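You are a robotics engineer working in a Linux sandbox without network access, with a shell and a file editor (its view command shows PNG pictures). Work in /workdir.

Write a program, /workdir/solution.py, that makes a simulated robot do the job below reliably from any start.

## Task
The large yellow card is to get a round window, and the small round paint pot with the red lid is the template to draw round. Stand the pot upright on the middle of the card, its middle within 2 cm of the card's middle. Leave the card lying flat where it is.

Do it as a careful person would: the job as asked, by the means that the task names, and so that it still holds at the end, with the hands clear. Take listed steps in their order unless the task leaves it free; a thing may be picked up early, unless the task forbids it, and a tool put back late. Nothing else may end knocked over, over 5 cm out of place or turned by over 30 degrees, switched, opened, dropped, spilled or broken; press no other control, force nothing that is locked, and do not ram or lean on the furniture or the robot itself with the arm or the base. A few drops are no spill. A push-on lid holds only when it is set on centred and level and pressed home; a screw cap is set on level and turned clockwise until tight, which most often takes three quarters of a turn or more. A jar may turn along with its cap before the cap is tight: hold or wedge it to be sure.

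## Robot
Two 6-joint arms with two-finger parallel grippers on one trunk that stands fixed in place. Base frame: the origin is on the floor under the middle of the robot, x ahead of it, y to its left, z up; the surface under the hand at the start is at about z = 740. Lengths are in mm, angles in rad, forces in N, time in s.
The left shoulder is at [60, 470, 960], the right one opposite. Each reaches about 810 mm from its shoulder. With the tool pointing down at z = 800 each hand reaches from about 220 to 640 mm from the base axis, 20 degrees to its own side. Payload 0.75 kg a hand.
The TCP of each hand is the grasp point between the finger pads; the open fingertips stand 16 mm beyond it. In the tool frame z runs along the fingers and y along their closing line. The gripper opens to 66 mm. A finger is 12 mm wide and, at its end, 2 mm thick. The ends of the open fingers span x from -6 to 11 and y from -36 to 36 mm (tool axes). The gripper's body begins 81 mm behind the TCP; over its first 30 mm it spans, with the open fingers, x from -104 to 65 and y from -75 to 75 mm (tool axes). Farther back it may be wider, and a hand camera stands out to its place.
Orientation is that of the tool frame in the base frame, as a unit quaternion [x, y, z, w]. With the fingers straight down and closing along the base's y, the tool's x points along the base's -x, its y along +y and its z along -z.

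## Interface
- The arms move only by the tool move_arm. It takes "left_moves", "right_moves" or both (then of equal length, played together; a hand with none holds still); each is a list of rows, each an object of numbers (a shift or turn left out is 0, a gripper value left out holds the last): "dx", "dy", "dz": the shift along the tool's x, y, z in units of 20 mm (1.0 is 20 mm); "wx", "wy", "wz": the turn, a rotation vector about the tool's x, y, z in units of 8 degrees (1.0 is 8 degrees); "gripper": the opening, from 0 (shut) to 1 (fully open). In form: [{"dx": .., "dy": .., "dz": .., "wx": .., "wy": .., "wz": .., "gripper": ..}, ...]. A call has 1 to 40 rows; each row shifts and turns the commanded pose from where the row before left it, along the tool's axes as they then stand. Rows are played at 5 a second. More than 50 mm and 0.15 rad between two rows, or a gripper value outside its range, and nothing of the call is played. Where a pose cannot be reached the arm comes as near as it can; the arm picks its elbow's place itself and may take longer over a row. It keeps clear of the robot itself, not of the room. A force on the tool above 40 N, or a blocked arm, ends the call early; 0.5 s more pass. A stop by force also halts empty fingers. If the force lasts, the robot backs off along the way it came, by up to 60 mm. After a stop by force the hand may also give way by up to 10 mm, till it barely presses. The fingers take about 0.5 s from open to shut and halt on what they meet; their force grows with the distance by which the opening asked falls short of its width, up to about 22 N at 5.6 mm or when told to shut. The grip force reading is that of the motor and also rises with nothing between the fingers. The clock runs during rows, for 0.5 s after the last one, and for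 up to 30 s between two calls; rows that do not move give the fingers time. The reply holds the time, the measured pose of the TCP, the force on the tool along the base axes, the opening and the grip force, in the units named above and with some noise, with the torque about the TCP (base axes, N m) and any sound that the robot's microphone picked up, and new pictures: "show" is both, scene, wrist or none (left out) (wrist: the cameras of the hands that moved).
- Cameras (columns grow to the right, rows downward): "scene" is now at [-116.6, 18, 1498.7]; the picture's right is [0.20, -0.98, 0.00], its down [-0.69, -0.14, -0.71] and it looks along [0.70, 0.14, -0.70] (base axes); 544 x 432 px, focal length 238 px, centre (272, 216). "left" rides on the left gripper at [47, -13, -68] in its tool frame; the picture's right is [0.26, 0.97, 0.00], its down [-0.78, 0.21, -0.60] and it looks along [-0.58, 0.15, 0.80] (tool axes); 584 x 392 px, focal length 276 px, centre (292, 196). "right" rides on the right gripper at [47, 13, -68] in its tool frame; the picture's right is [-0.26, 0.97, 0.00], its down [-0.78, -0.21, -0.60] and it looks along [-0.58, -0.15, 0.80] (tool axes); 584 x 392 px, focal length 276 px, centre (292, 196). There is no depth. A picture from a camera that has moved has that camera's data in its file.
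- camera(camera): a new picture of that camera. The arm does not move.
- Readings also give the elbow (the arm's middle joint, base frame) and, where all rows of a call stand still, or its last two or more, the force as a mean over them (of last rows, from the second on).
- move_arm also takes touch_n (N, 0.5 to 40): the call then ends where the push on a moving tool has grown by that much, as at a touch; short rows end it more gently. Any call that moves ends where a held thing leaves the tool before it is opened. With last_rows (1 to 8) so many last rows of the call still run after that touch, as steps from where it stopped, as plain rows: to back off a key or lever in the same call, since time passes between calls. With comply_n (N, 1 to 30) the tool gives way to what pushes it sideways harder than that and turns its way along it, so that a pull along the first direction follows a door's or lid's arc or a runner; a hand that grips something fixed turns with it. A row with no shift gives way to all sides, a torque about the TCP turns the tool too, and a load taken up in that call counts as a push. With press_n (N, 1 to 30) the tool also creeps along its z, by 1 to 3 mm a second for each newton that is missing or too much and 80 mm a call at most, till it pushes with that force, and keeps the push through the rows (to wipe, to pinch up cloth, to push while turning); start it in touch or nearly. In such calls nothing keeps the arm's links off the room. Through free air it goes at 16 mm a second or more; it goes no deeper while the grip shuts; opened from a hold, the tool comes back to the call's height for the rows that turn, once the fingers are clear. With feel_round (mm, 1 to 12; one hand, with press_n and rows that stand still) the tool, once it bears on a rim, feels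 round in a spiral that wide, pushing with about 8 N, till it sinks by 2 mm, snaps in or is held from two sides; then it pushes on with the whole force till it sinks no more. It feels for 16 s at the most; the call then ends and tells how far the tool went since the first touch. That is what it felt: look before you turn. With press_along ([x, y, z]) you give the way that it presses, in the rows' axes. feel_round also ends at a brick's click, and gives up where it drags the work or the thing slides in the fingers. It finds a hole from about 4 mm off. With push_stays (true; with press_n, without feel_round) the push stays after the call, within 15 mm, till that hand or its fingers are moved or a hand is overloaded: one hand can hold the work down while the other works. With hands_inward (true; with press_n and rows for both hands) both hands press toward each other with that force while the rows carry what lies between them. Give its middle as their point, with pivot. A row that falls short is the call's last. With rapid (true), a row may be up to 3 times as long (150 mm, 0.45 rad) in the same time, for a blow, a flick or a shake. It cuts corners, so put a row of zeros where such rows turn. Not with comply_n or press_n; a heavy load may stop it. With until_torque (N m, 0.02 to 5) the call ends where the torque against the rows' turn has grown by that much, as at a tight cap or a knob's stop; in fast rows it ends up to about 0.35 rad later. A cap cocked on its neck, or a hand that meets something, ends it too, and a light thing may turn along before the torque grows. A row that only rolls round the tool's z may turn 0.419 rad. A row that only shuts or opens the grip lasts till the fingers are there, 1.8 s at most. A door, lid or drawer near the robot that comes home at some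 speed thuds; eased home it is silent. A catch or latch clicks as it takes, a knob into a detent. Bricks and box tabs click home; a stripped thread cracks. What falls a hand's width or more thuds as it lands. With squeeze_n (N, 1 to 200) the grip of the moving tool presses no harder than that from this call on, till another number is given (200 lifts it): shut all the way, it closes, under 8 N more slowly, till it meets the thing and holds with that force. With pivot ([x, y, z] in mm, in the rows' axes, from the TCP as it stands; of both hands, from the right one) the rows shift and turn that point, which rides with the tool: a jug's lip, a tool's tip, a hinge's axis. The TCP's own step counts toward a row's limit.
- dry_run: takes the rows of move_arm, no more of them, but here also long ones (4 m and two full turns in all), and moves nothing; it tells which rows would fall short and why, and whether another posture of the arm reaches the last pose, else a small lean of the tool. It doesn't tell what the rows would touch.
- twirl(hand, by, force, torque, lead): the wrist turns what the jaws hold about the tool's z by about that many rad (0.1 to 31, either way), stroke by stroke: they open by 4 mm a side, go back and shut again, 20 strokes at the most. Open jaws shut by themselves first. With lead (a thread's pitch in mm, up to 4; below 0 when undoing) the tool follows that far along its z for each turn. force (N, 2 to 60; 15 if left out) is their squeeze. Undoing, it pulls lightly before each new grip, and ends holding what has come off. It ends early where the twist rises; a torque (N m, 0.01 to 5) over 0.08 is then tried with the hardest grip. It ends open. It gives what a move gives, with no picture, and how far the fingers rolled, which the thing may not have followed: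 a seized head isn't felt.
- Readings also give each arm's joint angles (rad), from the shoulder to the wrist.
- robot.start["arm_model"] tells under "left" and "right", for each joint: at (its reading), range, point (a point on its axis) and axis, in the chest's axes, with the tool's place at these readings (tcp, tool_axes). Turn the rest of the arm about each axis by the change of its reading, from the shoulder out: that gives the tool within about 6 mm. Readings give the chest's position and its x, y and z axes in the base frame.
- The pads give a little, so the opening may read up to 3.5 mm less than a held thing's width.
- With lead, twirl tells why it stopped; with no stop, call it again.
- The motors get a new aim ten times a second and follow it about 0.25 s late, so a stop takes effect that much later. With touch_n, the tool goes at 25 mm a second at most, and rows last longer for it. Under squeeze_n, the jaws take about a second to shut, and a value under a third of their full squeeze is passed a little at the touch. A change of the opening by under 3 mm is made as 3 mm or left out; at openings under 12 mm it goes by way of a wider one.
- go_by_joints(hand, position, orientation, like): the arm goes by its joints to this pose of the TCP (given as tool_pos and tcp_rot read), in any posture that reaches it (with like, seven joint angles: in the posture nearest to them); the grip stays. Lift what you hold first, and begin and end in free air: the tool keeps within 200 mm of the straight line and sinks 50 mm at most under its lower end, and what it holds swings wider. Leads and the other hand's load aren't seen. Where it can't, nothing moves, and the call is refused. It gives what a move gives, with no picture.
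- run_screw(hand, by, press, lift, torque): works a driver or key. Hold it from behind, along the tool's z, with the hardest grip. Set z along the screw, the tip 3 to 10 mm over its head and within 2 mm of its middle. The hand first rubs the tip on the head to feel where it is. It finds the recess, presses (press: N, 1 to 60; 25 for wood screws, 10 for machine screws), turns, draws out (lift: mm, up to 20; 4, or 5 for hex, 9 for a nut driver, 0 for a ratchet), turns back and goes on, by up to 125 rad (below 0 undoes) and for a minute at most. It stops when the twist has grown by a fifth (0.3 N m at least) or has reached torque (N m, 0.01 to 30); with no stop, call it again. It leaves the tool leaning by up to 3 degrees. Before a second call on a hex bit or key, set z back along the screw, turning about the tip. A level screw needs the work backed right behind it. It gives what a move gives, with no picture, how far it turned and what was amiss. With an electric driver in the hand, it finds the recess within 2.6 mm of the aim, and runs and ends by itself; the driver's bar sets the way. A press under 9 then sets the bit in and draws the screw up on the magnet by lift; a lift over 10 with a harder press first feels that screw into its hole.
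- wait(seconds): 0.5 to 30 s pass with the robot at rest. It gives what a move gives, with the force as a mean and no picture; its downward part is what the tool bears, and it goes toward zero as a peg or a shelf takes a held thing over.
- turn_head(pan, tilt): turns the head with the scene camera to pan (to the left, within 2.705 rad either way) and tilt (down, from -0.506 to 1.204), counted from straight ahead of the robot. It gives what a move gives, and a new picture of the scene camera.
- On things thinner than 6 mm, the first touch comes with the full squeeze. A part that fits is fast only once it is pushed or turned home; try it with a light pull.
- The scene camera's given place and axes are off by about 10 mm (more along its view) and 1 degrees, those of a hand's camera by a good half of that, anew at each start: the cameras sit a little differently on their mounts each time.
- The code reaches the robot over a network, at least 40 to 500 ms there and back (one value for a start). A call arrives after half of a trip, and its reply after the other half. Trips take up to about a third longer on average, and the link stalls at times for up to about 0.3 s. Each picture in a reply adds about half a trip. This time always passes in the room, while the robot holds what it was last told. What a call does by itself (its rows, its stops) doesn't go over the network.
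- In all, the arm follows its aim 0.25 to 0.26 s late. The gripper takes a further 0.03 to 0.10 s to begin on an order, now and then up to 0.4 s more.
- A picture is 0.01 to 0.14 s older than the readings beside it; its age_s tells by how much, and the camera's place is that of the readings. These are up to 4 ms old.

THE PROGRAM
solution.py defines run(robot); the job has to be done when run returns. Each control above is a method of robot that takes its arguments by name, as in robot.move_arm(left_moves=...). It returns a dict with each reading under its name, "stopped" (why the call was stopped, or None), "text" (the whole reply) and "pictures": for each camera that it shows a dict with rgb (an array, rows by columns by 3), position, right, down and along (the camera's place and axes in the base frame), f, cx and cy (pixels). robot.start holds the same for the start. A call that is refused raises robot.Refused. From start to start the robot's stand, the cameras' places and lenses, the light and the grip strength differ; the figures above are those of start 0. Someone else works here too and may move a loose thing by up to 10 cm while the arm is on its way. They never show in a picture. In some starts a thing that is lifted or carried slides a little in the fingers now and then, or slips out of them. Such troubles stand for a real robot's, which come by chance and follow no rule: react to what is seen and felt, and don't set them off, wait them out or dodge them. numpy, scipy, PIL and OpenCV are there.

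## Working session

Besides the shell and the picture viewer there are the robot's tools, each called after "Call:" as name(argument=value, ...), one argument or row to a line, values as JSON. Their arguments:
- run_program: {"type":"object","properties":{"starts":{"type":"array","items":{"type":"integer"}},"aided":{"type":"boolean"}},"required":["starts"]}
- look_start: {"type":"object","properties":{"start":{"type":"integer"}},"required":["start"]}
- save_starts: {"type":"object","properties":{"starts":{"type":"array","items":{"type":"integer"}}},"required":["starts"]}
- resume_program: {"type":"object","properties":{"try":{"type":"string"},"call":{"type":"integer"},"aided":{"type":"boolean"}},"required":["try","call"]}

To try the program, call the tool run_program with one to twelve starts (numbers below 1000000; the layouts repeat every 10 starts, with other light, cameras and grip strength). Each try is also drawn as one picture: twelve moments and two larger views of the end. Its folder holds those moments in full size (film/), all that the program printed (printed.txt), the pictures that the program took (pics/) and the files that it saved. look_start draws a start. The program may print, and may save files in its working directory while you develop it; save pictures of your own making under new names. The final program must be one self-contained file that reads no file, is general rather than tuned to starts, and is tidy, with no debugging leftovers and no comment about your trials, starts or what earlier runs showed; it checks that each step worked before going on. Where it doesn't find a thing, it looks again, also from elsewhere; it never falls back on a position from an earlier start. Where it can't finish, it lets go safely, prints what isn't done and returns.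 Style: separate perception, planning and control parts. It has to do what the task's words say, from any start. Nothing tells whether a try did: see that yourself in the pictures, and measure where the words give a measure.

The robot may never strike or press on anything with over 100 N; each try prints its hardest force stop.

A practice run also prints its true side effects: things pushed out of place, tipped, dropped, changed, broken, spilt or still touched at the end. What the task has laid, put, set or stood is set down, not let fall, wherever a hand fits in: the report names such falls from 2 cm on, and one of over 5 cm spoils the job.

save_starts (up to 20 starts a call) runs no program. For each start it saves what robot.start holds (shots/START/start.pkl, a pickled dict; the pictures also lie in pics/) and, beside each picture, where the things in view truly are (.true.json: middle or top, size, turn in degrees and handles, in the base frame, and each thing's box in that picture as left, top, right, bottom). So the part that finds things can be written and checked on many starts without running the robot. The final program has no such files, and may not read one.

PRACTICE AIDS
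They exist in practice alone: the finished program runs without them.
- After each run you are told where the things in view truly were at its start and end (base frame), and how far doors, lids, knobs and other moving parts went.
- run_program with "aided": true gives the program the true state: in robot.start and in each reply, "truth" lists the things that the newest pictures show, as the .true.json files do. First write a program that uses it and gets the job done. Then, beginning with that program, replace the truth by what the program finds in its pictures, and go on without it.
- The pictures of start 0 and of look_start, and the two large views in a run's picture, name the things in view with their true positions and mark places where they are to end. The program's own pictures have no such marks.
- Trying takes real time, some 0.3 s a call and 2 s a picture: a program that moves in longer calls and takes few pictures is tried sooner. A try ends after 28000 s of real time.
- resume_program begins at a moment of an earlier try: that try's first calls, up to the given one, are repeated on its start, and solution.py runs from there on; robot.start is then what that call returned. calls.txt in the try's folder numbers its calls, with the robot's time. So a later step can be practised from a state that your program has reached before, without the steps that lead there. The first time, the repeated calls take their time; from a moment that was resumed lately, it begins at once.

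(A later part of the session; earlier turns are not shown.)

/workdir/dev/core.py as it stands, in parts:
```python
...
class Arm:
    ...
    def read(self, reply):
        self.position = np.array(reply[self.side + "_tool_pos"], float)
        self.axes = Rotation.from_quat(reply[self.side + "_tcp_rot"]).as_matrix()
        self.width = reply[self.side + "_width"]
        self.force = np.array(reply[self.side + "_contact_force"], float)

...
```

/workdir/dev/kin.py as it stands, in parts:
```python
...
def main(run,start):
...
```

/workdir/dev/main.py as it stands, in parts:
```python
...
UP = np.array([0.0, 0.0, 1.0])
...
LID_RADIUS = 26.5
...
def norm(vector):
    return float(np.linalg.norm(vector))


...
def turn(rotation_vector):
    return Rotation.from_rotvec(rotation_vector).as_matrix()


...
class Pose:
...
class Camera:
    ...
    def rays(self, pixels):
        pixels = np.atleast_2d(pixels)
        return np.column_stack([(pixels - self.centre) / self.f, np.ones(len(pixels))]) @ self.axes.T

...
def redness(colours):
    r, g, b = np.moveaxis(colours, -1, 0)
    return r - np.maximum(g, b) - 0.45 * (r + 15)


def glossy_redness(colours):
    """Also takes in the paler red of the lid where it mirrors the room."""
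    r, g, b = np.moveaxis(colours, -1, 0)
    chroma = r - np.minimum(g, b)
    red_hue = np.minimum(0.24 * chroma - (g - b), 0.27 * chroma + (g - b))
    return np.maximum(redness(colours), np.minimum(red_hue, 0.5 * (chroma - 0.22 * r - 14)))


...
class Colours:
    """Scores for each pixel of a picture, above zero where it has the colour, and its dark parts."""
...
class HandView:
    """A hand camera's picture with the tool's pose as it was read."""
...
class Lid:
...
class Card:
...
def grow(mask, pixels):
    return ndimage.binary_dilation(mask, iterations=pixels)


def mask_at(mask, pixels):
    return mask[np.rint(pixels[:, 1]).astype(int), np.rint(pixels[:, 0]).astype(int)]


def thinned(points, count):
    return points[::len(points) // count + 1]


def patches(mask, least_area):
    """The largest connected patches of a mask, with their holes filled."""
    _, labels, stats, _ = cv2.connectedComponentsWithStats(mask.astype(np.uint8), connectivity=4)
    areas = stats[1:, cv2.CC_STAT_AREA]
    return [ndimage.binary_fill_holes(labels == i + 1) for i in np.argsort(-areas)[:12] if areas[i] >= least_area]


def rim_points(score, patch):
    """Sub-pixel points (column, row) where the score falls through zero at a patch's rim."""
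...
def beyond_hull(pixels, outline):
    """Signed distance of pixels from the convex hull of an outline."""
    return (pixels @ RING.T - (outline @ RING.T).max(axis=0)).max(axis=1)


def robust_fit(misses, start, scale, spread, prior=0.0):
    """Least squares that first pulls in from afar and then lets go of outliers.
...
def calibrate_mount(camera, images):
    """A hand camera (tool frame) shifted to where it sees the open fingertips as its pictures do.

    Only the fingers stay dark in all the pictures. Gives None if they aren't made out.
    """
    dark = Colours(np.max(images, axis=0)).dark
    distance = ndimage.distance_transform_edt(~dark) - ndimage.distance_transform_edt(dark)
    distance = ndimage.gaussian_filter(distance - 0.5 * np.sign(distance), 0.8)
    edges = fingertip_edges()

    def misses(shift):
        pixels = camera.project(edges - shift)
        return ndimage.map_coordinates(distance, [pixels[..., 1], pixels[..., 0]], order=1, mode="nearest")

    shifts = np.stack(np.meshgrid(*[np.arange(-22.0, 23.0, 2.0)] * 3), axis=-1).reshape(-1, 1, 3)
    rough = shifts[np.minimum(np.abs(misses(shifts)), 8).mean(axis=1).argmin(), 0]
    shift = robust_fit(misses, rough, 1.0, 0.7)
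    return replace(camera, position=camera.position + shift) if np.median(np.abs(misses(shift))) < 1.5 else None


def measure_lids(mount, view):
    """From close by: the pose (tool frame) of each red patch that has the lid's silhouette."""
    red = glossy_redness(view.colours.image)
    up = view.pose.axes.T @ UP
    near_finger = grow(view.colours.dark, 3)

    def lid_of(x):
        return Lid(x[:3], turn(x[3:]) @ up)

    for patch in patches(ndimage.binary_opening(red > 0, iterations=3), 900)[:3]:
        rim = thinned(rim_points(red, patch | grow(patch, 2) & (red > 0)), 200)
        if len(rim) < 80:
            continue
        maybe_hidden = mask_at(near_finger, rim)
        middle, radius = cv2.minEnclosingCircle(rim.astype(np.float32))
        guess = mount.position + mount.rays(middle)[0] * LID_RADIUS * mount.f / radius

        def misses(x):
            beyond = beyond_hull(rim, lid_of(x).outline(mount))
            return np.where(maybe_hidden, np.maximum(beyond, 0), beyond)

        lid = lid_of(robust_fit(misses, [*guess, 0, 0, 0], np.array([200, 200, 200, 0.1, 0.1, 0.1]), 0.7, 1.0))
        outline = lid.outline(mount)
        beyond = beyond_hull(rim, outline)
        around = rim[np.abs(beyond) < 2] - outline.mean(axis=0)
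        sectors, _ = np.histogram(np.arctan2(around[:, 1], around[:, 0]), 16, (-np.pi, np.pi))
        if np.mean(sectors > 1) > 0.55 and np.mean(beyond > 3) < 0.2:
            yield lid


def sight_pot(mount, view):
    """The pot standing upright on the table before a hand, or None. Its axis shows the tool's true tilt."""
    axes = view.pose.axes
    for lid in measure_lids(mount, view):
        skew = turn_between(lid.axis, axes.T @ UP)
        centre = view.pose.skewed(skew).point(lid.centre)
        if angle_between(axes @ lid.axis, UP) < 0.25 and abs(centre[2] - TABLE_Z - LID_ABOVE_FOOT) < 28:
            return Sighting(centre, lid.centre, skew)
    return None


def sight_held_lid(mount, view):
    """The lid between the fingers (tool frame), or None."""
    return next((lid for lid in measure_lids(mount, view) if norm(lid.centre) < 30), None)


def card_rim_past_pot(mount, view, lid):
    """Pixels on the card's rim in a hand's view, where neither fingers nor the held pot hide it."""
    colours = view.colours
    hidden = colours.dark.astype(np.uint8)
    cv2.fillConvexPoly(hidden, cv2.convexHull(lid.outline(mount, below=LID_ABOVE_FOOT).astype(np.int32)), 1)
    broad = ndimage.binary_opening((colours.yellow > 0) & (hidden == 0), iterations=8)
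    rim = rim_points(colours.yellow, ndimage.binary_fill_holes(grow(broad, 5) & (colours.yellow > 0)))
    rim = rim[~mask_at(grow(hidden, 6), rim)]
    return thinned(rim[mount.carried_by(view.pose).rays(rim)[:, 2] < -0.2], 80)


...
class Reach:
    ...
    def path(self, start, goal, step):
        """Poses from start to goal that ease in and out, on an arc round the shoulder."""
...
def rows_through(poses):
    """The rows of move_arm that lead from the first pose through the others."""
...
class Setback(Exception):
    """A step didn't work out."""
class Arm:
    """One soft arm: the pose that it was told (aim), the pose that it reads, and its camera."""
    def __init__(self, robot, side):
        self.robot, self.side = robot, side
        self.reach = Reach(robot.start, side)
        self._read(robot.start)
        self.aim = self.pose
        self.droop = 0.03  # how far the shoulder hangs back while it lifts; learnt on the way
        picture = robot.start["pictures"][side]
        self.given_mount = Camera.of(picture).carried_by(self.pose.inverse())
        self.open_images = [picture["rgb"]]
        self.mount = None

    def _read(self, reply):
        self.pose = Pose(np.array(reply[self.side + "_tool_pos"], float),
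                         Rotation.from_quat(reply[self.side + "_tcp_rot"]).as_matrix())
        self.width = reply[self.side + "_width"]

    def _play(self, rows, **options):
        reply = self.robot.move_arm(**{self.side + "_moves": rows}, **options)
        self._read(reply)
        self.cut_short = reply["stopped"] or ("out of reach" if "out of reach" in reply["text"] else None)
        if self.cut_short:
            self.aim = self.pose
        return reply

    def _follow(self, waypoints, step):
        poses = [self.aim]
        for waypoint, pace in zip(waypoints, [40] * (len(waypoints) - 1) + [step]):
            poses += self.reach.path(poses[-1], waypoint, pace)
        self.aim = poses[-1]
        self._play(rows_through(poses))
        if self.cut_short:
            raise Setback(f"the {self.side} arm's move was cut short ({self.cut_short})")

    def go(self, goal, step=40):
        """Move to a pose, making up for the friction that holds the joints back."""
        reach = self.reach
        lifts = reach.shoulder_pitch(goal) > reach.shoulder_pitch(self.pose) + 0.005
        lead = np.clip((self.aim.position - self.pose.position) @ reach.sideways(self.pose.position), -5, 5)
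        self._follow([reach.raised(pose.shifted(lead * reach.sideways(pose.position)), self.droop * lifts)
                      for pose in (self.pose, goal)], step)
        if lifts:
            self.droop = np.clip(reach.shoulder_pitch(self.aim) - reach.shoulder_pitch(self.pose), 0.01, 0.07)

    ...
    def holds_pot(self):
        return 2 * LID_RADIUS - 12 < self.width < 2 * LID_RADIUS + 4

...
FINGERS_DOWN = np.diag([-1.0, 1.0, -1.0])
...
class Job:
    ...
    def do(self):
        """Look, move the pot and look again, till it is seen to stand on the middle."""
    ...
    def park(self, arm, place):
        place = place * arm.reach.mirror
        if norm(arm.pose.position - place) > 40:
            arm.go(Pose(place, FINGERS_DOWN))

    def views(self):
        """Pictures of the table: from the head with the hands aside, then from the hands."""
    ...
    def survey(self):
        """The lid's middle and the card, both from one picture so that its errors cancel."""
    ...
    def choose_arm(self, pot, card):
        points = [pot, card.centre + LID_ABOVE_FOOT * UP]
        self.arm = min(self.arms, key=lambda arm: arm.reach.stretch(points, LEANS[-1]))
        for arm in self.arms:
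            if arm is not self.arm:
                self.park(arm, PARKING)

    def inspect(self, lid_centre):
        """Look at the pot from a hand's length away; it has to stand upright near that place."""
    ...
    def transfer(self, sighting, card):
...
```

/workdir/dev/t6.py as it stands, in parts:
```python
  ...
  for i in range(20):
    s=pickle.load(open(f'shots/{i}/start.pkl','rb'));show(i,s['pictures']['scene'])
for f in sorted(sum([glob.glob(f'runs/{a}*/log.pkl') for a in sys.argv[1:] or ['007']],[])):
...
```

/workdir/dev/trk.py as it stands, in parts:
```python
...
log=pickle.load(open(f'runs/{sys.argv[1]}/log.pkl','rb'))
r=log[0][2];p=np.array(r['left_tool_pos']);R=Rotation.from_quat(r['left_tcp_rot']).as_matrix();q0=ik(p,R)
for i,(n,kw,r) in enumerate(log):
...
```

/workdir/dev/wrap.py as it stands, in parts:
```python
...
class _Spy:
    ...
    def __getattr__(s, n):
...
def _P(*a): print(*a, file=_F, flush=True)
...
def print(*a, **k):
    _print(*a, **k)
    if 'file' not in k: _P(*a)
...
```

View /workdir/dev/z.png

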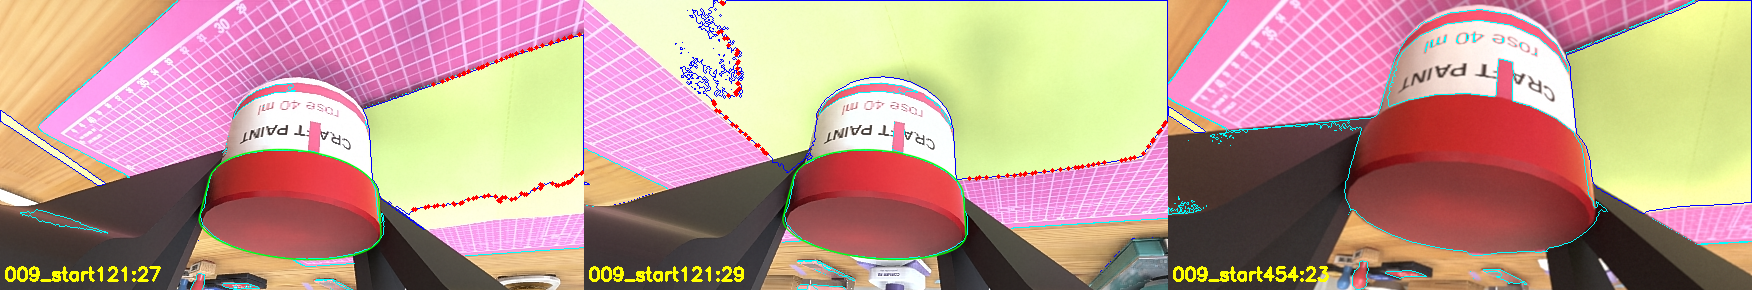

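```bash
cd /workdir; python3 - <<'EOF'
import pickle,numpy as np,cv2
def im(run,i): return cv2.GaussianBlur(pickle.load(open(f'runs/{run}/log.pkl','rb'))[i][2]['pictures']['left']['rgb'],(0,0),1.5)
a=im('009_start121',29);print([a[y,x].tolist() for x,y in((60,20),(120,60),(200,50),(450,100),(400,40),(50,100),(500,200),(300,110))])
a=im('009_start121',27);print([a[y,x].tolist() for x,y in((500,205),(560,200),(500,120),(30,40),(100,160),(200,60))])
a=im('009_start454',23);print([a[y,x].tolist() for x,y in((228,70),(235,50),(222,90),(300,220),(380,225),(300,245),(300,130),(195,150))])
EOF
cat > dev/reg.py <<'EOF'
# offline regression of the close-up perception on all logged runs
import sys,pickle,glob,os
os.environ['OMP_NUM_THREADS']='1';os.environ['OPENBLAS_NUM_THREADS']='1'
sys.path.insert(0,'dev')
import main
from main import *
from multiprocessing import Pool
np.set_printoptions(precision=1,suppress=True,linewidth=200)
MODE=sys.argv[1]
if MODE=='plain': main.glossy_redness=main.redness
def one(f):
    log=pickle.load(open(f,'rb'))
    class Rb: start=log[0][2]
    L=Arm(Rb,'left')
    L.mount=calibrate_mount(L.given_mount,[r['pictures']['left']['rgb'] for n,k,r in log if 'left' in (r.get('pictures') or {}) and r.get('left_width',0)>65][:2])
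    out={}
    for i,(n,kw,r) in enumerate(log):
        if i and 'left' in (r.get('pictures') or {}):
            L._read(r)
            if L.pose.position[2]>1000: continue
            v=HandView(Colours(r['pictures']['left']['rgb']),L.pose)
            if L.width>60: s=sight_pot(L.mount,v);out[f[5:-8],i,'open']=s and s.in_tool
            else: s=sight_held_lid(L.mount,v);out[f[5:-8],i,'held']=s and s.centre
    return out
if __name__=='__main__':
    res={}
    for o in Pool(os.cpu_count()).map(one,sorted(glob.glob('runs/00[7-9]*/log.pkl')+sum([glob.glob(f'runs/{a}*/log.pkl') for a in sys.argv[2:]],[]))): res.update(o)
    pickle.dump(res,open(f'dev/reg_{MODE}.pkl','wb'))
    print(len(res),'None:',[k for k in res if res[k] is None][:30],sum(v is None for v in res.values()))
    base=pickle.load(open('dev/reg_base.pkl','rb'))
    print('differ:',[(k,res[k]-base[k]) for k in res if k in base and res[k] is not None and base[k] is not None and norm(res[k]-base[k])>3][:25])
EOF
nproc; time python3 dev/reg.py base; python3 dev/reg.py plain | sed 's/array//g; s/_start/:/g' | cut -c1-1800
```

```text
[[248, 255, 212], [248, 254, 209], [246, 255, 198], [226, 249, 158], [207, 231, 146], [251, 163, 238], [246, 176, 238], [253, 255, 255]]
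[[253, 255, 212], [254, 254, 216], [231, 255, 168], [251, 212, 149], [250, 161, 204], [249, 139, 212]]
[[183, 141, 127], [190, 129, 123], [178, 134, 120], [174, 74, 72], [134, 57, 55], [166, 88, 85], [197, 44, 43], [117, 44, 37]]
2
284 None: [('009_start454', 23, 'held')] 1
differ: []
284 None: [('007:0', 20, 'open'), ('007:0', 22, 'held'), ('007:0', 25, 'held'), ('007:0', 27, 'held'), ('007:0', 31, 'held'), ('007:2', 16, 'open'), ('007:2', 23, 'held'), ('007:2', 25, 'held'), ('007:2', 27, 'held'), ('008:10', 19, 'open'), ('008:10', 21, 'held'), ('008:10', 26, 'held'), ('008:12', 17, 'open'), ('008:12', 24, 'held'), ('008:12', 26, 'held'), ('008:12', 29, 'held'), ('008:3', 31, 'held'), ('008:3', 33, 'held'), ('008:4', 19, 'held'), ('008:4', 22, 'held'), ('008:4', 26, 'held'), ('008:5', 18, 'open'), ('008:5', 25, 'held'), ('008:6', 18, 'open'), ('008:8', 15, 'open'), ('008:8', 24, 'held'), ('008:8', 27, 'held'), ('008:9', 16, 'open'), ('008:9', 18, 'held'), ('008:9', 21, 'held')] 54
differ: [(('007:0', 29, 'held'), ([-2.3,  1.2,  3.5])), (('007:2', 18, 'held'), ([1.6, 0.3, 5.1])), (('007:2', 21, 'held'), ([1.4, 0.1, 4.6])), (('007:2', 39, 'open'), ([-1.4,  0.2,  3.2])), (('008:11', 25, 'held'), ([-0.6,  1. ,  3.3])), (('008:12', 19, 'held'), ([ 6. ,  1.2, -1.2])), (('008:12', 22, 'held'), ([3.4, 0.3, 1.7])), (('008:3', 22, 'open'), ([ 2.9, -0.2,  3.4])), (('008:3', 24, 'held'), ([ 7.1, -4. , -1.5])), (('008:3', 27, 'held'), ([ 6.2, -2.7,  3.1])), (('008:3', 29, 'held'), ([1.9, 0.2, 6. ])), (('008:4', 24, 'held'), ([0.1, 0.5, 4.7])), (('008:5', 20, 'held'), ([ 1.9, -0.6,  3.1])), (('008:5', 23, 'held'), ([3.5, 0.4, 0.8])), (('008:6', 20, 'held'), ([ 2.1, -2. , -1.3])), (('008:6', 25, 'held'), ([0.3, 0.4, 3.5])), (('008:6', 27, 'held'), ([ 1.8, -0.3,  3.2])), (('008:6', 30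, 'held'), ([ 2.2, -0.1,  2.1])), (('008:8', 5, 'open'), ([-1.1,  0.2,  2.9])), (('008:8', 17, 'held'), ([ 8. , -4.2, -3.5])), (('008:8', 20, 'held'), ([ 3.8, -1. ,  3.9])), (('008:8', 22, 'held'), ([ 1.5, -0.5,  4.7])), (('009:121', 27, 'held'), ([11.3,  2.2, -4.2])), (('009:232', 16, 'open'), ([ 2.5, -0.8,  3.2])), (('009:232', 18, 'held'), ([ 2.2, -0.1,  5.1]))]
real	0m11.627s
user	0m21.679s
sys	0m0.422s
```

```bash
cd /workdir; python3 - <<'EOF'
s=open('dev/reg.py').read()
s=s.replace("if MODE=='plain': main.glossy_redness=main.redness","""if MODE[0]=='m':
    _g=main.glossy_redness;main.glossy_redness=lambda c:_g(c)-float(MODE[1:])""")
open('dev/reg.py','w').write(s)
EOF
for m in m3 m5; do python3 dev/reg.py $m | sed 's/array//g; s/_start/:/g' | cut -c1-900; done
```

```text
284 None: [('009:909', 17, 'open'), ('009:909', 19, 'held')] 2
differ: [(('007:0', 20, 'open'), ([ 3.4, -2.3, -3.3])), (('007:0', 29, 'held'), ([-1.4,  1.6,  4. ])), (('009:1010', 21, 'held'), ([-0.7,  1.4,  3.4])), (('009:1010', 24, 'held'), ([0.6, 1.1, 3.2])), (('009:1010', 30, 'held'), ([0.7, 1.1, 5.7]))]
284 None: [('008:10', 19, 'open'), ('009:1010', 24, 'held'), ('009:909', 22, 'held')] 3
differ: [(('007:0', 20, 'open'), ([ 3. , -1.4, -0.3])), (('007:0', 22, 'held'), ([1. , 0.6, 3.7])), (('007:0', 25, 'held'), ([1.5, 0.7, 4.5])), (('007:0', 27, 'held'), ([0.8, 0.4, 2.9])), (('007:0', 29, 'held'), ([-0.9,  1.8,  5. ])), (('008:10', 24, 'held'), ([2.2, 0.4, 2.2])), (('008:3', 31, 'held'), ([0.6, 1.1, 3.2])), (('008:3', 33, 'held'), ([0.4, 1.1, 4.1])), (('008:9', 18, 'held'), ([1. , 1.6, 6.3])), (('008:9', 21, 'held'), ([-0.3,  1.4,  4.4])), (('008:9', 23, 'held'), ([0.2, 0.1, 3. ])), (('008:9', 25, 'held'), ([0.7, 0. , 3.4])), (('009:1010', 19, 'open'), ([-0.7, -1.1,  2.9])), (('009:1010',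 21, 'held'), ([1.3, 1.7, 5.8])), (('009:1010', 26, 'held'), ([6. , 2.5, 0.1])), (('009:1010', 30, 'held'), ([-2.6,  2.1,  3. ])), (('009:909', 19, 'held'), ([1.3, 1.3, 3.7])), (('009:909', 28, 'held'), ([ 1.3, -0.7,  2.7]))]
```

```bash
cd /workdir; python3 - <<'EOF'
s=open('dev/main.py').read()
old=s[s.index("def measure_lids("):s.index("def sight_pot(")]
new='''def fit_lid(mount, view, rim):
    """The lid (tool frame) whose silhouette suits rim pixels best, and how well it does, from 0 to 1."""
    up = view.pose.axes.T @ UP
    maybe_hidden = mask_at(grow(view.colours.dark, 3), rim)
    middle, radius = cv2.minEnclosingCircle(rim.astype(np.float32))
    guess = mount.position + mount.rays(middle)[0] * LID_RADIUS * mount.f / radius

    def lid_of(x):
        return Lid(x[:3], turn(x[3:]) @ up)

    def misses(x):
        beyond = beyond_hull(rim, lid_of(x).outline(mount))
        return np.where(maybe_hidden, np.maximum(beyond, 0), beyond)

    lid = lid_of(robust_fit(misses, [*guess, 0, 0, 0], np.array([200, 200, 200, 0.1, 0.1, 0.1]), 0.7, 1.0))
    outline = lid.outline(mount)
    beyond = beyond_hull(rim, outline)
    around = rim[np.abs(beyond) < 1.5] - outline.mean(axis=0)
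    sectors, _ = np.histogram(np.arctan2(around[:, 1], around[:, 0]), 32, (-np.pi, np.pi))
    return lid, np.mean(sectors > 1) - np.mean(beyond > 3)


def measure_lids(mount, view):
    """From close by: the lids (tool frame) that the red patches could be, the likeliest first."""
    fits = []
    glossy_red = glossy_redness(view.colours.image)
    for red in (glossy_red, glossy_red - 3, glossy_red + 3):
        for patch in patches(ndimage.binary_opening(red > 0, iterations=3), 900)[:3]:
            rim = thinned(rim_points(red, patch | grow(patch, 2) & (red > 0)), 200)
            if len(rim) >= 80:
                fits.append(fit_lid(mount, view, rim))
    return [lid for lid, match in sorted(fits, key=lambda fit: -fit[1]) if match > 0.42]


'''
s=s.replace(old,new)
s=s.replace('''    r, g, b = np.moveaxis(colours, -1, 0)
    return np.minimum(g / (r + 5) - 0.87, (g - b) / (g + 20) - 0.17)''','''    r, g, b = np.moveaxis(colours, -1, 0)
    washed_out = np.clip((g - 238) / 14, 0, 1)
    return np.minimum(g / (r + 5) - 0.87, (g - b) / (g + 20) - 0.17 + 0.1 * washed_out)''')
s=s.replace('''    rim = rim[~mask_at(grow(hidden, 6), rim)]
''','''    rim = rim[~mask_at(grow(hidden, 6), rim) & mask_at(grow(colours.yellow < -0.06, 5), rim)]
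''')
s=s.replace("np.arange(-22.0, 23.0, 2.0)","np.arange(-30.0, 31.0, 2.0)")
open('dev/main.py','w').write(s)
s=open('dev/reg.py').read()
s=s.replace("def one(f):","""Q=[];_f=main.fit_lid
def ff(*a):
    r=_f(*a);Q.append(r);return r
main.fit_lid=ff
def one(f):""").replace("    return out","    return out,qs").replace("    out={}","    out={};qs=[]")
s=s.replace("s and s.centre\n","s and s.centre\n            c=list(out.values())[-1];qs.append((max([q for l,q in Q if c is not None and norm(l.centre-c)<1e-6]+[0]),max([q for l,q in Q if c is None or norm(l.centre-c)>12]+[0]),f[5:-8],i));Q.clear()\n")
s=s.replace("for o in Pool","for o,qs in Pool").replace("res.update(o)","res.update(o);QS+=qs").replace("res={}","res={};QS=[]")
s+="""    print('worst true',[(round(float(a),2),c,d) for a,b,c,d in sorted(QS)[:8]]);print('best false',[(round(float(b),2),c,d) for a,b,c,d in sorted(QS,key=lambda q:-q[1])[:8]])
"""
open('dev/reg.py','w').write(s)
EOF
time python3 dev/reg.py new | sed 's/array//g; s/_start/:/g' | cut -c1-900; python3 dev/t7.py 009_start121:27 009_start121:29 009_start454:23
```

```text
284 None: [] 0
differ: [(('007:0', 29, 'held'), ([-1.4,  1.6,  4. ]))]
worst true [(0.61, '009:898', 26), (0.62, '009:1010', 28), (0.62, '009:909', 22), (0.64, '009:909', 26), (0.66, '009:1010', 26), (0.66, '009:909', 24), (0.66, '008:10', 24), (0.67, '008:6', 25)]
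best false [(0.44, '007:0', 25), (0.44, '008:3', 29), (0.44, '009:2021', 21), (0.43, '008:10', 26), (0.43, '009:676', 25), (0.43, '009:676', 18), (0.42, '009:2021', 19), (0.42, '009:898', 24)]
009_start121:27 48.2 [(array([ 1.7,  0.3, -6.2]), array([-1.7, -3.9, 57.1])), (array([ 1.4,  0.3, -5.8]), array([-1.6, -3.7, 57.2])), (array([ 3.1,  0.4, -8.3]), array([-1.5, -5.5, 57. ]))]
009_start121:29 48.2 [(array([ 2. ,  0.3, -6.6]), array([-0.6, -4.2, 57.1])), (array([ 1.8,  0.4, -6.3]), array([-0.6, -4.1, 57.1])), (array([ 2.2,  0.3, -6.9]), array([-0.5, -4.3, 57.1]))]
009_start454:23 48.4 [(array([ 1.8,  0.3, -6.4]), array([-1.5, -6.2, 56.9])), (array([ 1.9,  0.3, -6.6]), array([-1.5, -6.3, 56.9]))]
real	0m47.550s
user	1m29.292s
sys	0m1.705s
```

View /workdir/dev/z.png

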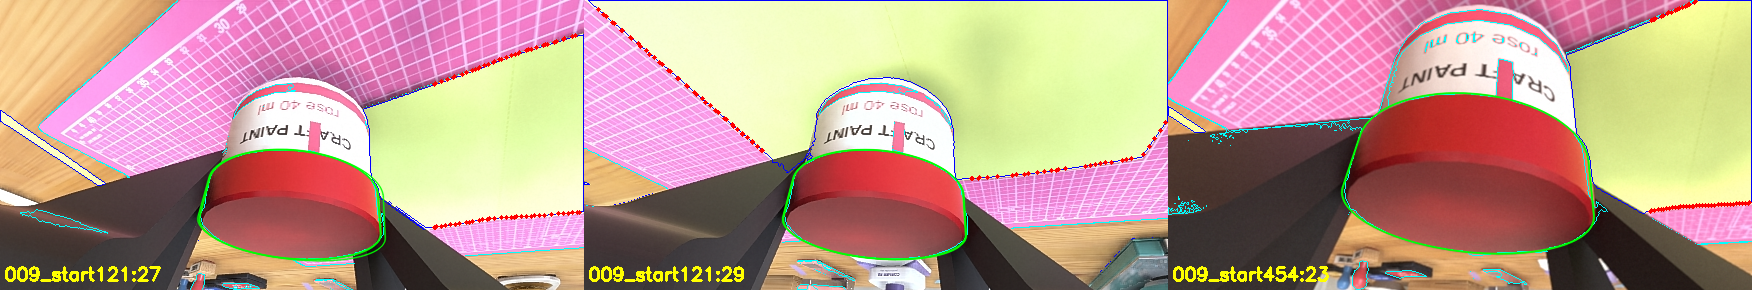

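```bash
cd /workdir; python3 - <<'EOF'
s=open('dev/main.py').read()
s=s.replace('''                fits.append(fit_lid(mount, view, rim))
    return [lid for lid, match in sorted(fits, key=lambda fit: -fit[1]) if match > 0.42]''','''                fits.append(fit_lid(mount, view, rim))
        if any(match > 0.7 for _, match in fits):
            break
    return [lid for lid, match in sorted(fits, key=lambda fit: -fit[1]) if match > 0.5]''')
s=s.replace('''        self.width = reply[self.side + "_width"]
''','''        self.width = reply[self.side + "_width"]
        self.joints = reply[self.side + "_joint angles"]
''')
s=s.replace('''        self.aim = self.pose
        self.droop =''','''        self.aim = self.pose
        self.aim_known = True
        self.droop =''')
old=s[s.index("    def _play(self, rows"):s.index("    def go(self, goal")]
new='''    def _play(self, rows, **options):
        reply = self.robot.move_arm(**{self.side + "_moves": rows}, **options)
        self._read(reply)
        cut_short = reply["stopped"] or ("out of reach" if "out of reach" in reply["text"] else None)
        if cut_short:
            self.aim, self.aim_known = self.pose, False
            raise Setback(f"the {self.side} arm's move was cut short ({cut_short})")
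        return reply

    def _follow(self, waypoints, step):
        poses = [self.aim]
        for waypoint, pace in zip(waypoints, [40] * (len(waypoints) - 1) + [step]):
            poses += self.reach.path(poses[-1], waypoint, pace)
        self._play(rows_through(poses))
        self.aim = poses[-1]

    def renew_aim(self):
        """Rows only shift the aim; after a stop it is given afresh. The hand has to be in free air."""
        if not self.aim_known:
            orientation = Rotation.from_matrix(self.pose.axes).as_quat().tolist()
            self.aim, self.aim_known = self.pose, True
            self._read(self.robot.go_by_joints(hand=self.side, position=self.pose.position.tolist(),
                                               orientation=orientation, like=list(self.joints)))

'''
s=s.replace(old,new)
s=s.replace('''            arm.go(Pose(place, FINGERS_DOWN))
''','''            arm.go(Pose(place, FINGERS_DOWN))
        arm.renew_aim()
''')
open('dev/main.py','w').write(s)

import pickle,numpy as np
keys={i:[round(float(v)) for v in pickle.load(open(f'shots/{i}/start.pkl','rb'))['left_tool_pos']] for i in range(20)}
open('dev/inject.py','w').write('''
_KEYS = %r
'''%keys+'''
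def _which(robot):
    p = np.array(robot.start['left_tool_pos'])
    return min(_KEYS, key=lambda k: norm(p - _KEYS[k]))

def _shift_pot(job, d):
    """stage: put the pot elsewhere, then let the first survey report the old place"""
    pot, card = job.survey(); job.choose_arm(pot, card); s = job.inspect(pot)
    mc = globals()['measure_card']; globals()['measure_card'] = lambda *a: None
    job.transfer(s, Card(s.centre + [d[0], d[1], -36], 0, card.size))
    globals()['measure_card'] = mc
    sv = job.survey
    def stale():
        sv(); job.survey = sv; return pot, card
    job.survey = stale
    _P('=== staged')

def _wrong_card(job, d):
    sv = job.survey
    def stale():
        pot, card = sv(); job.survey = sv; return pot, replace(card, centre=card.centre + [d[0], d[1], 0])
    job.survey = stale

def _far_card(job, d):
    d = np.array([d[0], d[1], 0.])
    fc, mc = globals()['find_card'], globals()['measure_card']
    def f(*a):
        c = fc(*a); return c and replace(c, centre=c.centre + d)
    def m(mount, views, lid, guess, skew):
        r = mc(mount, views, lid, replace(guess, centre=guess.centre - d), skew)
        return r and (replace(r[0], centre=r[0].centre + d), r[1])
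    globals()['find_card'], globals()['measure_card'] = f, m

def _drop(job, spy, nth):
    """stage: the jaws let go in the middle of the nth long move with the pot"""
    count = [0]; real = _Spy.__getattr__(spy, 'move_arm')
    def move(**kw):
        rows = kw.get('left_moves') or []
        if job.lid is not None and job.arm.holds_pot() and len(rows) > 3:
            count[0] += 1
            if count[0] in nth:
                h = len(rows) // 2
                rows = [dict(r) for r in rows[:h + 1]]; rows[h - 1]['gripper'] = 1.0
                _P('=== drop'); r = dict(real(left_moves=rows)); r['stopped'] = 'staged loss'; return r
        return real(**kw)
    spy.move_arm = move

def run(robot):
    spy = _Spy(robot)
    try:
        job = Job(spy); kind, arg = _PLAN[_which(robot)]; _P('===', kind, arg)
        {'pot': _shift_pot, 'card': _wrong_card, 'far': _far_card, 'drop': lambda j, a: _drop(j, spy, a)}[kind](job, arg)
        print(job.do())
    finally: _pk.dump(spy.log, open('log.pkl', 'wb'))
''')
EOF
cat dev/main.py dev/wrap.py dev/inject.py > solution.py; cat >> solution.py <<'EOF'
_PLAN={0:('drop',(2,)),1:('pot',(10,95)),2:('pot',(-10,-98)),3:('card',(-70,70)),4:('drop',(1,4)),6:('far',(55,-35))}
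EOF
python3 -c "
import pickle;s=pickle.load(open('shots/0/start.pkl','rb'));print([k for k in s])"
```

```text
['stopped', 'text', 'clock', 'left_tool_pos', 'left_tcp_rot', 'left_contact_force', 'left_ft_torque', 'left_width', 'left_grasp_force', 'left_joint angles', 'left_elbow', 'right_tool_pos', 'right_tcp_rot', 'right_contact_force', 'right_ft_torque', 'right_width', 'right_grasp_force', 'right_joint angles', 'right_elbow', 'chest position', 'chest axes', 'head pan, tilt', 'pictures', 'arm_model']
```

Call:
run_program(
  starts=[0,1,2,3,4,6],
  aided=true,
)

```text
start 0: the program ran to its end; ended at 104 s after 71 calls; force stops 0; side effects: none; picture: runs/010_start0/film.png
truly, at the start (base frame, mm): paint pot middle [430.0, 10.0, 760.0], turned -90.0 degrees; perforated card middle [643.0, 146.0, 744.0], its own corners [[572.0, 249.0, 742.0], [564.0, 50.0, 742.0], [714.0, 44.0, 742.0], [722.0, 243.0, 742.0]], 100% lying open; paint pot lid middle [430.0, 10.0, 776.0], turned -90.0 degrees; paper strip middle [550.0, -114.0, 740.0], its own corners [[452.0, -78.0, 740.0], [645.0, -160.0, 740.0], [649.0, -151.0, 740.0], [456.0, -69.0, 740.0]], 100% lying open; paper folding stick middle [535.0, -225.0, 743.0], turned -4.0 degrees; steel ruler middle [651.0, 321.0, 742.0], turned 179.0 degrees; cutting mat middle [650.0, 150.0, 741.0], turned -90.0 degrees; glue stick cap middle [655.0, -215.0, 816.0], turned -90.0 degrees; wooden gift tag middle [515.0, -350.0, 741.0], turned -96.0 degrees; glue stick middle [655.0, -215.0, 778.0], turned -90.0 degrees; eraser middle [650.0, -290.0, 745.0], turned -22.0 degrees; perforated card middle [545.0, 585.0, 742.0], its own corners [[467.0, 682.0, 740.0], [474.0, 483.0, 740.0], [623.0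, 488.0, 740.0], [616.0, 687.0, 740.0]], 100% lying open; wooden gift tag middle [510.0, -445.0, 741.0], turned -85.0 degrees
truly, at the end (base frame, mm): paint pot middle [654.0, 141.0, 762.0], turned -85.0 degrees; perforated card middle [652.0, 142.0, 743.0], its own corners [[582.0, 246.0, 742.0], [572.0, 46.0, 742.0], [721.0, 38.0, 742.0], [732.0, 238.0, 742.0]], 100% lying open; wooden gift tag middle [515.0, -350.0, 741.0], turned -96.0 degrees; wooden gift tag middle [510.0, -445.0, 741.0], turned -85.0 degrees; paper folding stick middle [535.0, -225.0, 743.0], turned -4.0 degrees; perforated card middle [545.0, 585.0, 742.0], its own corners [[467.0, 682.0, 740.0], [474.0, 483.0, 740.0], [623.0, 488.0, 740.0], [616.0, 687.0, 740.0]], 100% lying open; glue stick cap middle [655.0, -215.0, 816.0], turned -90.0 degrees; wooden plaque middle [640.0, -415.0, 743.0], turned -86.0 degrees
truly, parts that move: corner rounder button slides from 0 (shut) to 8 (open) mm: -0 at the start, -0 to -0 on the way, -0 at the end; embosser upper die slides from 0 (shut) to 4 (open) mm: -0 at the start, -0 to -0 on the way, -0 at the end; punch drawer slides from 0 (shut) to 92 (open) mm: 0 at the start, 0 to 0 on the way, 0 at the end; embosser lever turns from 0 (shut) to 28 (open) degrees: -0 at the start, -0 to -0 on the way, -0 at the end; stapler arm turns from 0 (shut) to 10 (open) degrees: -0 at the start, -0 to -0 on the way, -0 at the end; circle punch lever turns from 0 (shut) to 24 (open) degrees: -0 at the start, -0 to -0 on the way, -0 at the end; circle punch ram slides from 0 (shut) to 4 (open) mm: -0 at the start, -0 to -0 on the way, -0 at the end
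Setback: the left arm's move was cut short (staged loss).
Done: the pot stands upright on the card, 1 mm from its middle.

start 1: the program ran to its end; ended at 131 s after 86 calls; force stops 0; side effects: none; picture: runs/010_start1/film.png
truly, at the start (base frame, mm): paint pot middle [380.0, 10.0, 760.0], turned -90.0 degrees; perforated card middle [593.0, 146.0, 744.0], its own corners [[522.0, 249.0, 742.0], [514.0, 50.0, 742.0], [664.0, 44.0, 742.0], [672.0, 243.0, 742.0]], 100% lying open; paint pot lid middle [380.0, 10.0, 776.0], turned -90.0 degrees; paper strip middle [500.0, -114.0, 740.0], its own corners [[402.0, -78.0, 740.0], [595.0, -160.0, 740.0], [599.0, -151.0, 740.0], [406.0, -69.0, 740.0]], 100% lying open; paper folding stick middle [485.0, -225.0, 743.0], turned -4.0 degrees; glue stick cap middle [605.0, -215.0, 816.0], turned -90.0 degrees; glue stick middle [605.0, -215.0, 778.0], turned -90.0 degrees; wooden gift tag middle [465.0, -350.0, 741.0], turned -96.0 degrees; eraser middle [600.0, -290.0, 745.0], turned -22.0 degrees; steel ruler middle [601.0, 321.0, 742.0], turned 179.0 degrees; cutting mat middle [600.0, 150.0, 741.0], turned -90.0 degrees; thanks stamp middle [705.0, -228.0, 768.0], turned -71.0 degrees; wooden gift tag middle [460.0, -445.0, 741.0], turned -85.0 degrees; wooden plaque middle [590.0, -415.0, 743.0], turned -86.0 degrees; for you stamp middle [728.0, -297.0, 768.0], turned -114.0 degrees; hello stamp middle [684.0, -378.0, 768.0], turned -84.0 degrees
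truly, at the end (base frame, mm): paint pot middle [597.0, 145.0, 762.0], turned -67.0 degrees; perforated card middle [593.0, 146.0, 743.0], its own corners [[522.0, 249.0, 742.0], [514.0, 49.0, 742.0], [664.0, 43.0, 742.0], [672.0, 243.0, 742.0]], 100% lying open; wooden gift tag middle [465.0, -350.0, 741.0], turned -96.0 degrees; wooden gift tag middle [460.0, -445.0, 741.0], turned -85.0 degrees; paper folding stick middle [485.0, -225.0, 743.0], turned -4.0 degrees; glue stick cap middle [605.0, -215.0, 816.0], turned -90.0 degrees; perforated card middle [495.0, 585.0, 742.0], its own corners [[417.0, 682.0, 740.0], [424.0, 483.0, 740.0], [573.0, 488.0, 740.0], [566.0, 687.0, 740.0]], 100% lying open; wooden plaque middle [590.0, -415.0, 743.0], turned -86.0 degrees; steel ruler middle [601.0, 321.0, 742.0], turned 179.0 degrees; eraser middle [600.0, -290.0, 745.0], turned -22.0 degrees; glue stick middle [605.0, -215.0, 778.0], turned -90.0 degrees; paper strip middle [500.0, -114.0, 740.0], its own corners [[402.0, -78.0, 740.0], [595.0, -160.0, 740.0], [599.0, -151.0, 740.0], [406.0, -69.0, 740.0]], 100% lying open; paint pot lid middle [596.0, 145.0, 779.0], turned -67.0 degrees
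truly, parts that move: corner rounder button slides from 0 (shut) to 8 (open) mm: -0 at the start, -0 to -0 on the way, -0 at the end; punch drawer slides from 0 (shut) to 92 (open) mm: 0 at the start, 0 to 0 on the way, 0 at the end; embosser lever turns from 0 (shut) to 28 (open) degrees: -0 at the start, -0 to -0 on the way, -0 at the end; embosser upper die slides from 0 (shut) to 4 (open) mm: -0 at the start, -0 to -0 on the way, -0 at the end; circle punch ram slides from 0 (shut) to 4 (open) mm: -0 at the start, -0 to -0 on the way, -0 at the end; circle punch lever turns from 0 (shut) to 24 (open) degrees: -0 at the start, -0 to -0 on the way, -0 at the end
Setback: the hand's camera doesn't see the pot standing where it was.
Done: the pot stands upright on the card, 3 mm from its middle.

start 2: the program ran to its end; ended at 141 s after 83 calls; force stops 0; side effects: none; picture: runs/010_start2/film.png
truly, at the start (base frame, mm): paint pot middle [380.0, -40.0, 760.0], turned -90.0 degrees; perforated card middle [593.0, 96.0, 744.0], its own corners [[522.0, 199.0, 742.0], [514.0, 0.0, 742.0], [664.0, -6.0, 742.0], [672.0, 193.0, 742.0]], 100% lying open; paint pot lid middle [380.0, -40.0, 776.0], turned -90.0 degrees; paper strip middle [500.0, -164.0, 740.0], its own corners [[402.0, -128.0, 740.0], [595.0, -210.0, 740.0], [599.0, -201.0, 740.0], [406.0, -119.0, 740.0]], 100% lying open; paper folding stick middle [485.0, -275.0, 743.0], turned -4.0 degrees; glue stick cap middle [605.0, -265.0, 816.0], turned -90.0 degrees; glue stick middle [605.0, -265.0, 778.0], turned -90.0 degrees; cutting mat middle [600.0, 100.0, 741.0], turned -90.0 degrees; steel ruler middle [601.0, 271.0, 742.0], turned 179.0 degrees; wooden gift tag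 middle [465.0, -400.0, 741.0], turned -96.0 degrees; eraser middle [600.0, -340.0, 745.0], turned -22.0 degrees
truly, at the end (base frame, mm): paint pot middle [595.0, 98.0, 762.0], turned -79.0 degrees; perforated card middle [593.0, 96.0, 743.0], its own corners [[523.0, 199.0, 742.0], [514.0, -1.0, 742.0], [664.0, -7.0, 742.0], [673.0, 192.0, 742.0]], 100% lying open; wooden gift tag middle [465.0, -400.0, 741.0], turned -96.0 degrees; wooden gift tag middle [460.0, -495.0, 741.0], turned -85.0 degrees; paper folding stick middle [485.0, -275.0, 743.0], turned -4.0 degrees; perforated card middle [495.0, 535.0, 742.0], its own corners [[417.0, 632.0, 740.0], [424.0, 433.0, 740.0], [573.0, 438.0, 740.0], [566.0, 637.0, 740.0]], 100% lying open; glue stick cap middle [605.0, -265.0, 816.0], turned -90.0 degrees; paper strip middle [500.0, -164.0, 740.0], its own corners [[402.0, -128.0, 740.0], [595.0, -210.0, 740.0], [599.0, -201.0, 740.0], [406.0, -119.0, 740.0]], 100% lying open; glue stick middle [605.0, -265.0, 778.0], turned -90.0 degrees; eraser middle [600.0, -340.0, 745.0], turned -22.0 degrees; wooden plaque middle [590.0, -465.0, 743.0], turned -86.0 degrees; steel ruler middle [601.0, 271.0, 742.0], turned 179.0 degrees
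truly, parts that move: red ink pad lid turns from 0 (shut) to 120 (open) degrees: -0 at the start, -0 to -0 on the way, -0 at the end; corner rounder button slides from 0 (shut) to 8 (open) mm: -0 at the start, -0 to -0 on the way, -0 at the end; embosser upper die slides from 0 (shut) to 4 (open) mm: -0 at the start, -0 to -0 on the way, -0 at the end; embosser lever turns from 0 (shut) to 28 (open) degrees: -0 at the start, -0 to -0 on the way, -0 at the end; punch drawer slides from 0 (shut) to 92 (open) mm: 0 at the start, 0 to 0 on the way, 0 at the end; circle punch ram slides from 0 (shut) to 4 (open) mm: -0 at the start, -0 to -0 on the way, -0 at the end
Setback: the hand's camera doesn't see the pot standing where it was.
Done: the pot stands upright on the card, 1 mm from its middle.

start 3: the program ran to its end; ended at 68 s after 47 calls; force stops 0; side effects: none; picture: runs/010_start3/film.png
truly, at the start (base frame, mm): paint pot middle [430.0, 10.0, 760.0], turned -90.0 degrees; perforated card middle [643.0, 146.0, 744.0], its own corners [[572.0, 249.0, 742.0], [564.0, 49.0, 742.0], [714.0, 43.0, 742.0], [722.0, 243.0, 742.0]], 100% lying open; paint pot lid middle [430.0, 10.0, 776.0], turned -90.0 degrees; paper strip middle [550.0, -114.0, 740.0], its own corners [[452.0, -78.0, 740.0], [645.0, -160.0, 740.0], [649.0, -151.0, 740.0], [456.0, -69.0, 740.0]], 100% lying open; paper folding stick middle [535.0, -225.0, 743.0], turned -4.0 degrees; glue stick cap middle [655.0, -215.0, 816.0], turned -90.0 degrees; cutting mat middle [650.0, 150.0, 741.0], turned -90.0 degrees; steel ruler middle [651.0, 321.0, 742.0], turned 179.0 degrees; glue stick middle [655.0, -215.0, 778.0], turned -90.0 degrees; wooden gift tag middle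 [515.0, -350.0, 741.0], turned -96.0 degrees
truly, at the end (base frame, mm): paint pot middle [644.0, 145.0, 762.0], turned -67.0 degrees; perforated card middle [643.0, 146.0, 743.0], its own corners [[572.0, 249.0, 742.0], [564.0, 49.0, 742.0], [714.0, 43.0, 742.0], [722.0, 243.0, 742.0]], 100% lying open; wooden gift tag middle [515.0, -350.0, 741.0], turned -96.0 degrees; wooden gift tag middle [510.0, -445.0, 741.0], turned -85.0 degrees; paper folding stick middle [535.0, -225.0, 743.0], turned -4.0 degrees; perforated card middle [545.0, 585.0, 742.0], its own corners [[467.0, 682.0, 740.0], [474.0, 482.0, 740.0], [624.0, 488.0, 740.0], [617.0, 687.0, 740.0]], 100% lying open; glue stick cap middle [655.0, -215.0, 816.0], turned -90.0 degrees
truly, parts that move: corner rounder button slides from 0 (shut) to 8 (open) mm: -0 at the start, -0 to -0 on the way, -0 at the end; punch drawer slides from 0 (shut) to 92 (open) mm: 0 at the start, 0 to 0 on the way, 0 at the end; embosser upper die slides from 0 (shut) to 4 (open) mm: -0 at the start, -0 to -0 on the way, -0 at the end; circle punch ram slides from 0 (shut) to 4 (open) mm: -0 at the start, -0 to -0 on the way, -0 at the end; embosser lever turns from 0 (shut) to 28 (open) degrees: -0 at the start, -0 to -0 on the way, -0 at the end; circle punch lever turns from 0 (shut) to 24 (open) degrees: -0 at the start, -0 to -0 on the way, -0 at the end
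Done: the pot stands upright on the card, 2 mm from its middle.

start 4: the program ran to its end; ended at 126 s after 97 calls; force stops 0; side effects: none; picture: runs/010_start4/film.png
truly, at the start (base frame, mm): paint pot middle [380.0, 10.0, 760.0], turned -90.0 degrees; perforated card middle [593.0, 146.0, 744.0], its own corners [[522.0, 249.0, 742.0], [514.0, 49.0, 742.0], [664.0, 43.0, 742.0], [672.0, 243.0, 742.0]], 100% lying open; paint pot lid middle [380.0, 10.0, 776.0], turned -90.0 degrees; paper strip middle [500.0, -114.0, 740.0], its own corners [[402.0, -78.0, 740.0], [595.0, -160.0, 740.0], [599.0, -151.0, 740.0], [406.0, -69.0, 740.0]], 100% lying open; paper folding stick middle [485.0, -225.0, 743.0], turned -4.0 degrees; glue stick cap middle [605.0, -215.0, 816.0], turned -90.0 degrees; cutting mat middle [600.0, 150.0, 741.0], turned -90.0 degrees; steel ruler middle [601.0, 321.0, 742.0], turned 179.0 degrees; glue stick middle [605.0, -215.0, 778.0], turned -90.0 degrees; wooden gift tag middle [465.0, -350.0, 741.0], turned -96.0 degrees; eraser middle [600.0, -290.0, 745.0], turned -22.0 degrees
truly, at the end (base frame, mm): paint pot middle [601.0, 150.0, 762.0], turned -66.0 degrees; perforated card middle [595.0, 147.0, 743.0], its own corners [[523.0, 250.0, 742.0], [516.0, 50.0, 742.0], [666.0, 44.0, 742.0], [673.0, 244.0, 742.0]], 100% lying open; wooden gift tag middle [465.0, -350.0, 741.0], turned -96.0 degrees; wooden gift tag middle [460.0, -445.0, 741.0], turned -85.0 degrees; paper folding stick middle [485.0, -225.0, 743.0], turned -4.0 degrees; glue stick cap middle [605.0, -215.0, 816.0], turned -90.0 degrees; wooden plaque middle [590.0, -415.0, 743.0], turned -86.0 degrees; perforated card middle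 [495.0, 585.0, 742.0], its own corners [[417.0, 682.0, 740.0], [424.0, 482.0, 740.0], [574.0, 488.0, 740.0], [567.0, 687.0, 740.0]], 100% lying open; steel ruler middle [601.0, 321.0, 742.0], turned 179.0 degrees; eraser middle [600.0, -290.0, 745.0], turned -22.0 degrees; glue stick middle [605.0, -215.0, 778.0], turned -90.0 degrees; paper strip middle [500.0, -114.0, 740.0], its own corners [[402.0, -78.0, 740.0], [595.0, -160.0, 740.0], [599.0, -151.0, 740.0], [406.0, -69.0, 740.0]], 100% lying open; green-backed scouring sponge middle [580.0, -575.0, 756.0]; paint pot lid middle [601.0, 150.0, 779.0], turned -66.0 degrees
truly, parts that move: corner rounder button slides from 0 (shut) to 8 (open) mm: -0 at the start, -0 to -0 on the way, -0 at the end; embosser upper die slides from 0 (shut) to 4 (open) mm: -0 at the start, -0 to -0 on the way, -0 at the end; punch drawer slides from 0 (shut) to 92 (open) mm: 0 at the start, 0 to 0 on the way, 0 at the end; embosser lever turns from 0 (shut) to 28 (open) degrees: -0 at the start, -0 to -0 on the way, -0 at the end; stapler arm turns from 0 (shut) to 10 (open) degrees: -0 at the start, -0 to -0 on the way, -0 at the end; circle punch lever turns from 0 (shut) to 24 (open) degrees: -0 at the start, -0 to -0 on the way, -0 at the end
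Setback: the left arm's move was cut short (staged loss).
Setback: the left arm's move was cut short (staged loss).
Done: the pot stands upright on the card, 7 mm from its middle.

start 6: the program ran to its end; ended at 74 s after 53 calls; force stops 1, the hardest at 40 N; side effects: none; picture: runs/010_start6/film.png
truly, at the start (base frame, mm): paint pot middle [430.0, 10.0, 760.0], turned -90.0 degrees; perforated card middle [643.0, 146.0, 744.0], its own corners [[572.0, 249.0, 742.0], [564.0, 50.0, 742.0], [714.0, 44.0, 742.0], [722.0, 243.0, 742.0]], 100% lying open; paint pot lid middle [430.0, 10.0, 776.0], turned -90.0 degrees; paper strip middle [550.0, -114.0, 740.0], its own corners [[452.0, -78.0, 740.0], [645.0, -160.0, 740.0], [649.0, -151.0, 740.0], [456.0, -69.0, 740.0]], 100% lying open; paper folding stick middle [535.0, -225.0, 743.0], turned -4.0 degrees; glue stick cap middle [655.0, -215.0, 816.0], turned -90.0 degrees; glue stick middle [655.0, -215.0, 778.0], turned -90.0 degrees; wooden gift tag middle [515.0, -350.0, 741.0], turned -96.0 degrees; eraser middle [650.0, -290.0, 745.0], turned -22.0 degrees; wooden gift tag middle [510.0, -445.0, 741.0], turned -85.0 degrees; cutting mat middle [650.0, 150.0, 741.0], turned -90.0 degrees; steel ruler middle [651.0, 321.0, 742.0], turned 179.0 degrees; thanks stamp middle [755.0, -228.0, 768.0], turned -71.0 degrees; wooden plaque middle [640.0, -415.0, 743.0], turned -86.0 degrees
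truly, at the end (base frame, mm): paint pot middle [697.0, 121.0, 762.0], turned -109.0 degrees; perforated card middle [643.0, 146.0, 743.0], its own corners [[572.0, 249.0, 742.0], [563.0, 50.0, 742.0], [713.0, 43.0, 742.0], [722.0, 243.0, 742.0]], 100% lying open; wooden gift tag middle [515.0, -350.0, 741.0], turned -96.0 degrees; wooden gift tag middle [510.0, -445.0, 741.0], turned -85.0 degrees; paper folding stick middle [535.0, -225.0, 743.0], turned -4.0 degrees; perforated card middle [545.0, 585.0, 742.0], its own corners [[467.0, 682.0, 740.0], [474.0, 483.0, 740.0], [623.0, 488.0, 740.0], [616.0, 687.0, 740.0]], 100% lying open; glue stick cap middle [655.0, -215.0, 816.0], turned -90.0 degrees; steel ruler middle [651.0, 321.0, 742.0], turned 179.0 degrees; wooden plaque middle [640.0, -415.0, 743.0], turned -86.0 degrees
truly, parts that move: corner rounder button slides from 0 (shut) to 8 (open) mm: -0 at the start, -0 to -0 on the way, -0 at the end; stapler arm turns from 0 (shut) to 10 (open) degrees: -0 at the start, -0 to -0 on the way, -0 at the end; punch drawer slides from 0 (shut) to 92 (open) mm: 0 at the start, 0 to 0 on the way, 0 at the end; embosser lever turns from 0 (shut) to 28 (open) degrees: -0 at the start, -0 to -0 on the way, -0 at the end; circle punch ram slides from 0 (shut) to 4 (open) mm: -0 at the start, -0 to -0 on the way, -0 at the end; circle punch lever turns from 0 (shut) to 24 (open) degrees: -0 at the start, -0 to -0 on the way, -0 at the end; embosser upper die slides from 0 (shut) to 4 (open) mm: -0 at the start, -0 to -0 on the way, -0 at the end
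Setback: the left arm's move was cut short (out of reach).
Setback while letting go: the left arm's move was cut short (out of reach).
Setback while letting go: the left arm's move was cut short (out of reach).
Setback while letting go: the left arm's move was cut short (out of reach).
Setback: the left arm's move was cut short (stopped in row 4 (left hand): the force on the tool passed its limit at 40 N (the readings are from after the stop); the commanded pose is now the measured one).
Done: the pot stands upright on the card, 10 mm from its middle.
```

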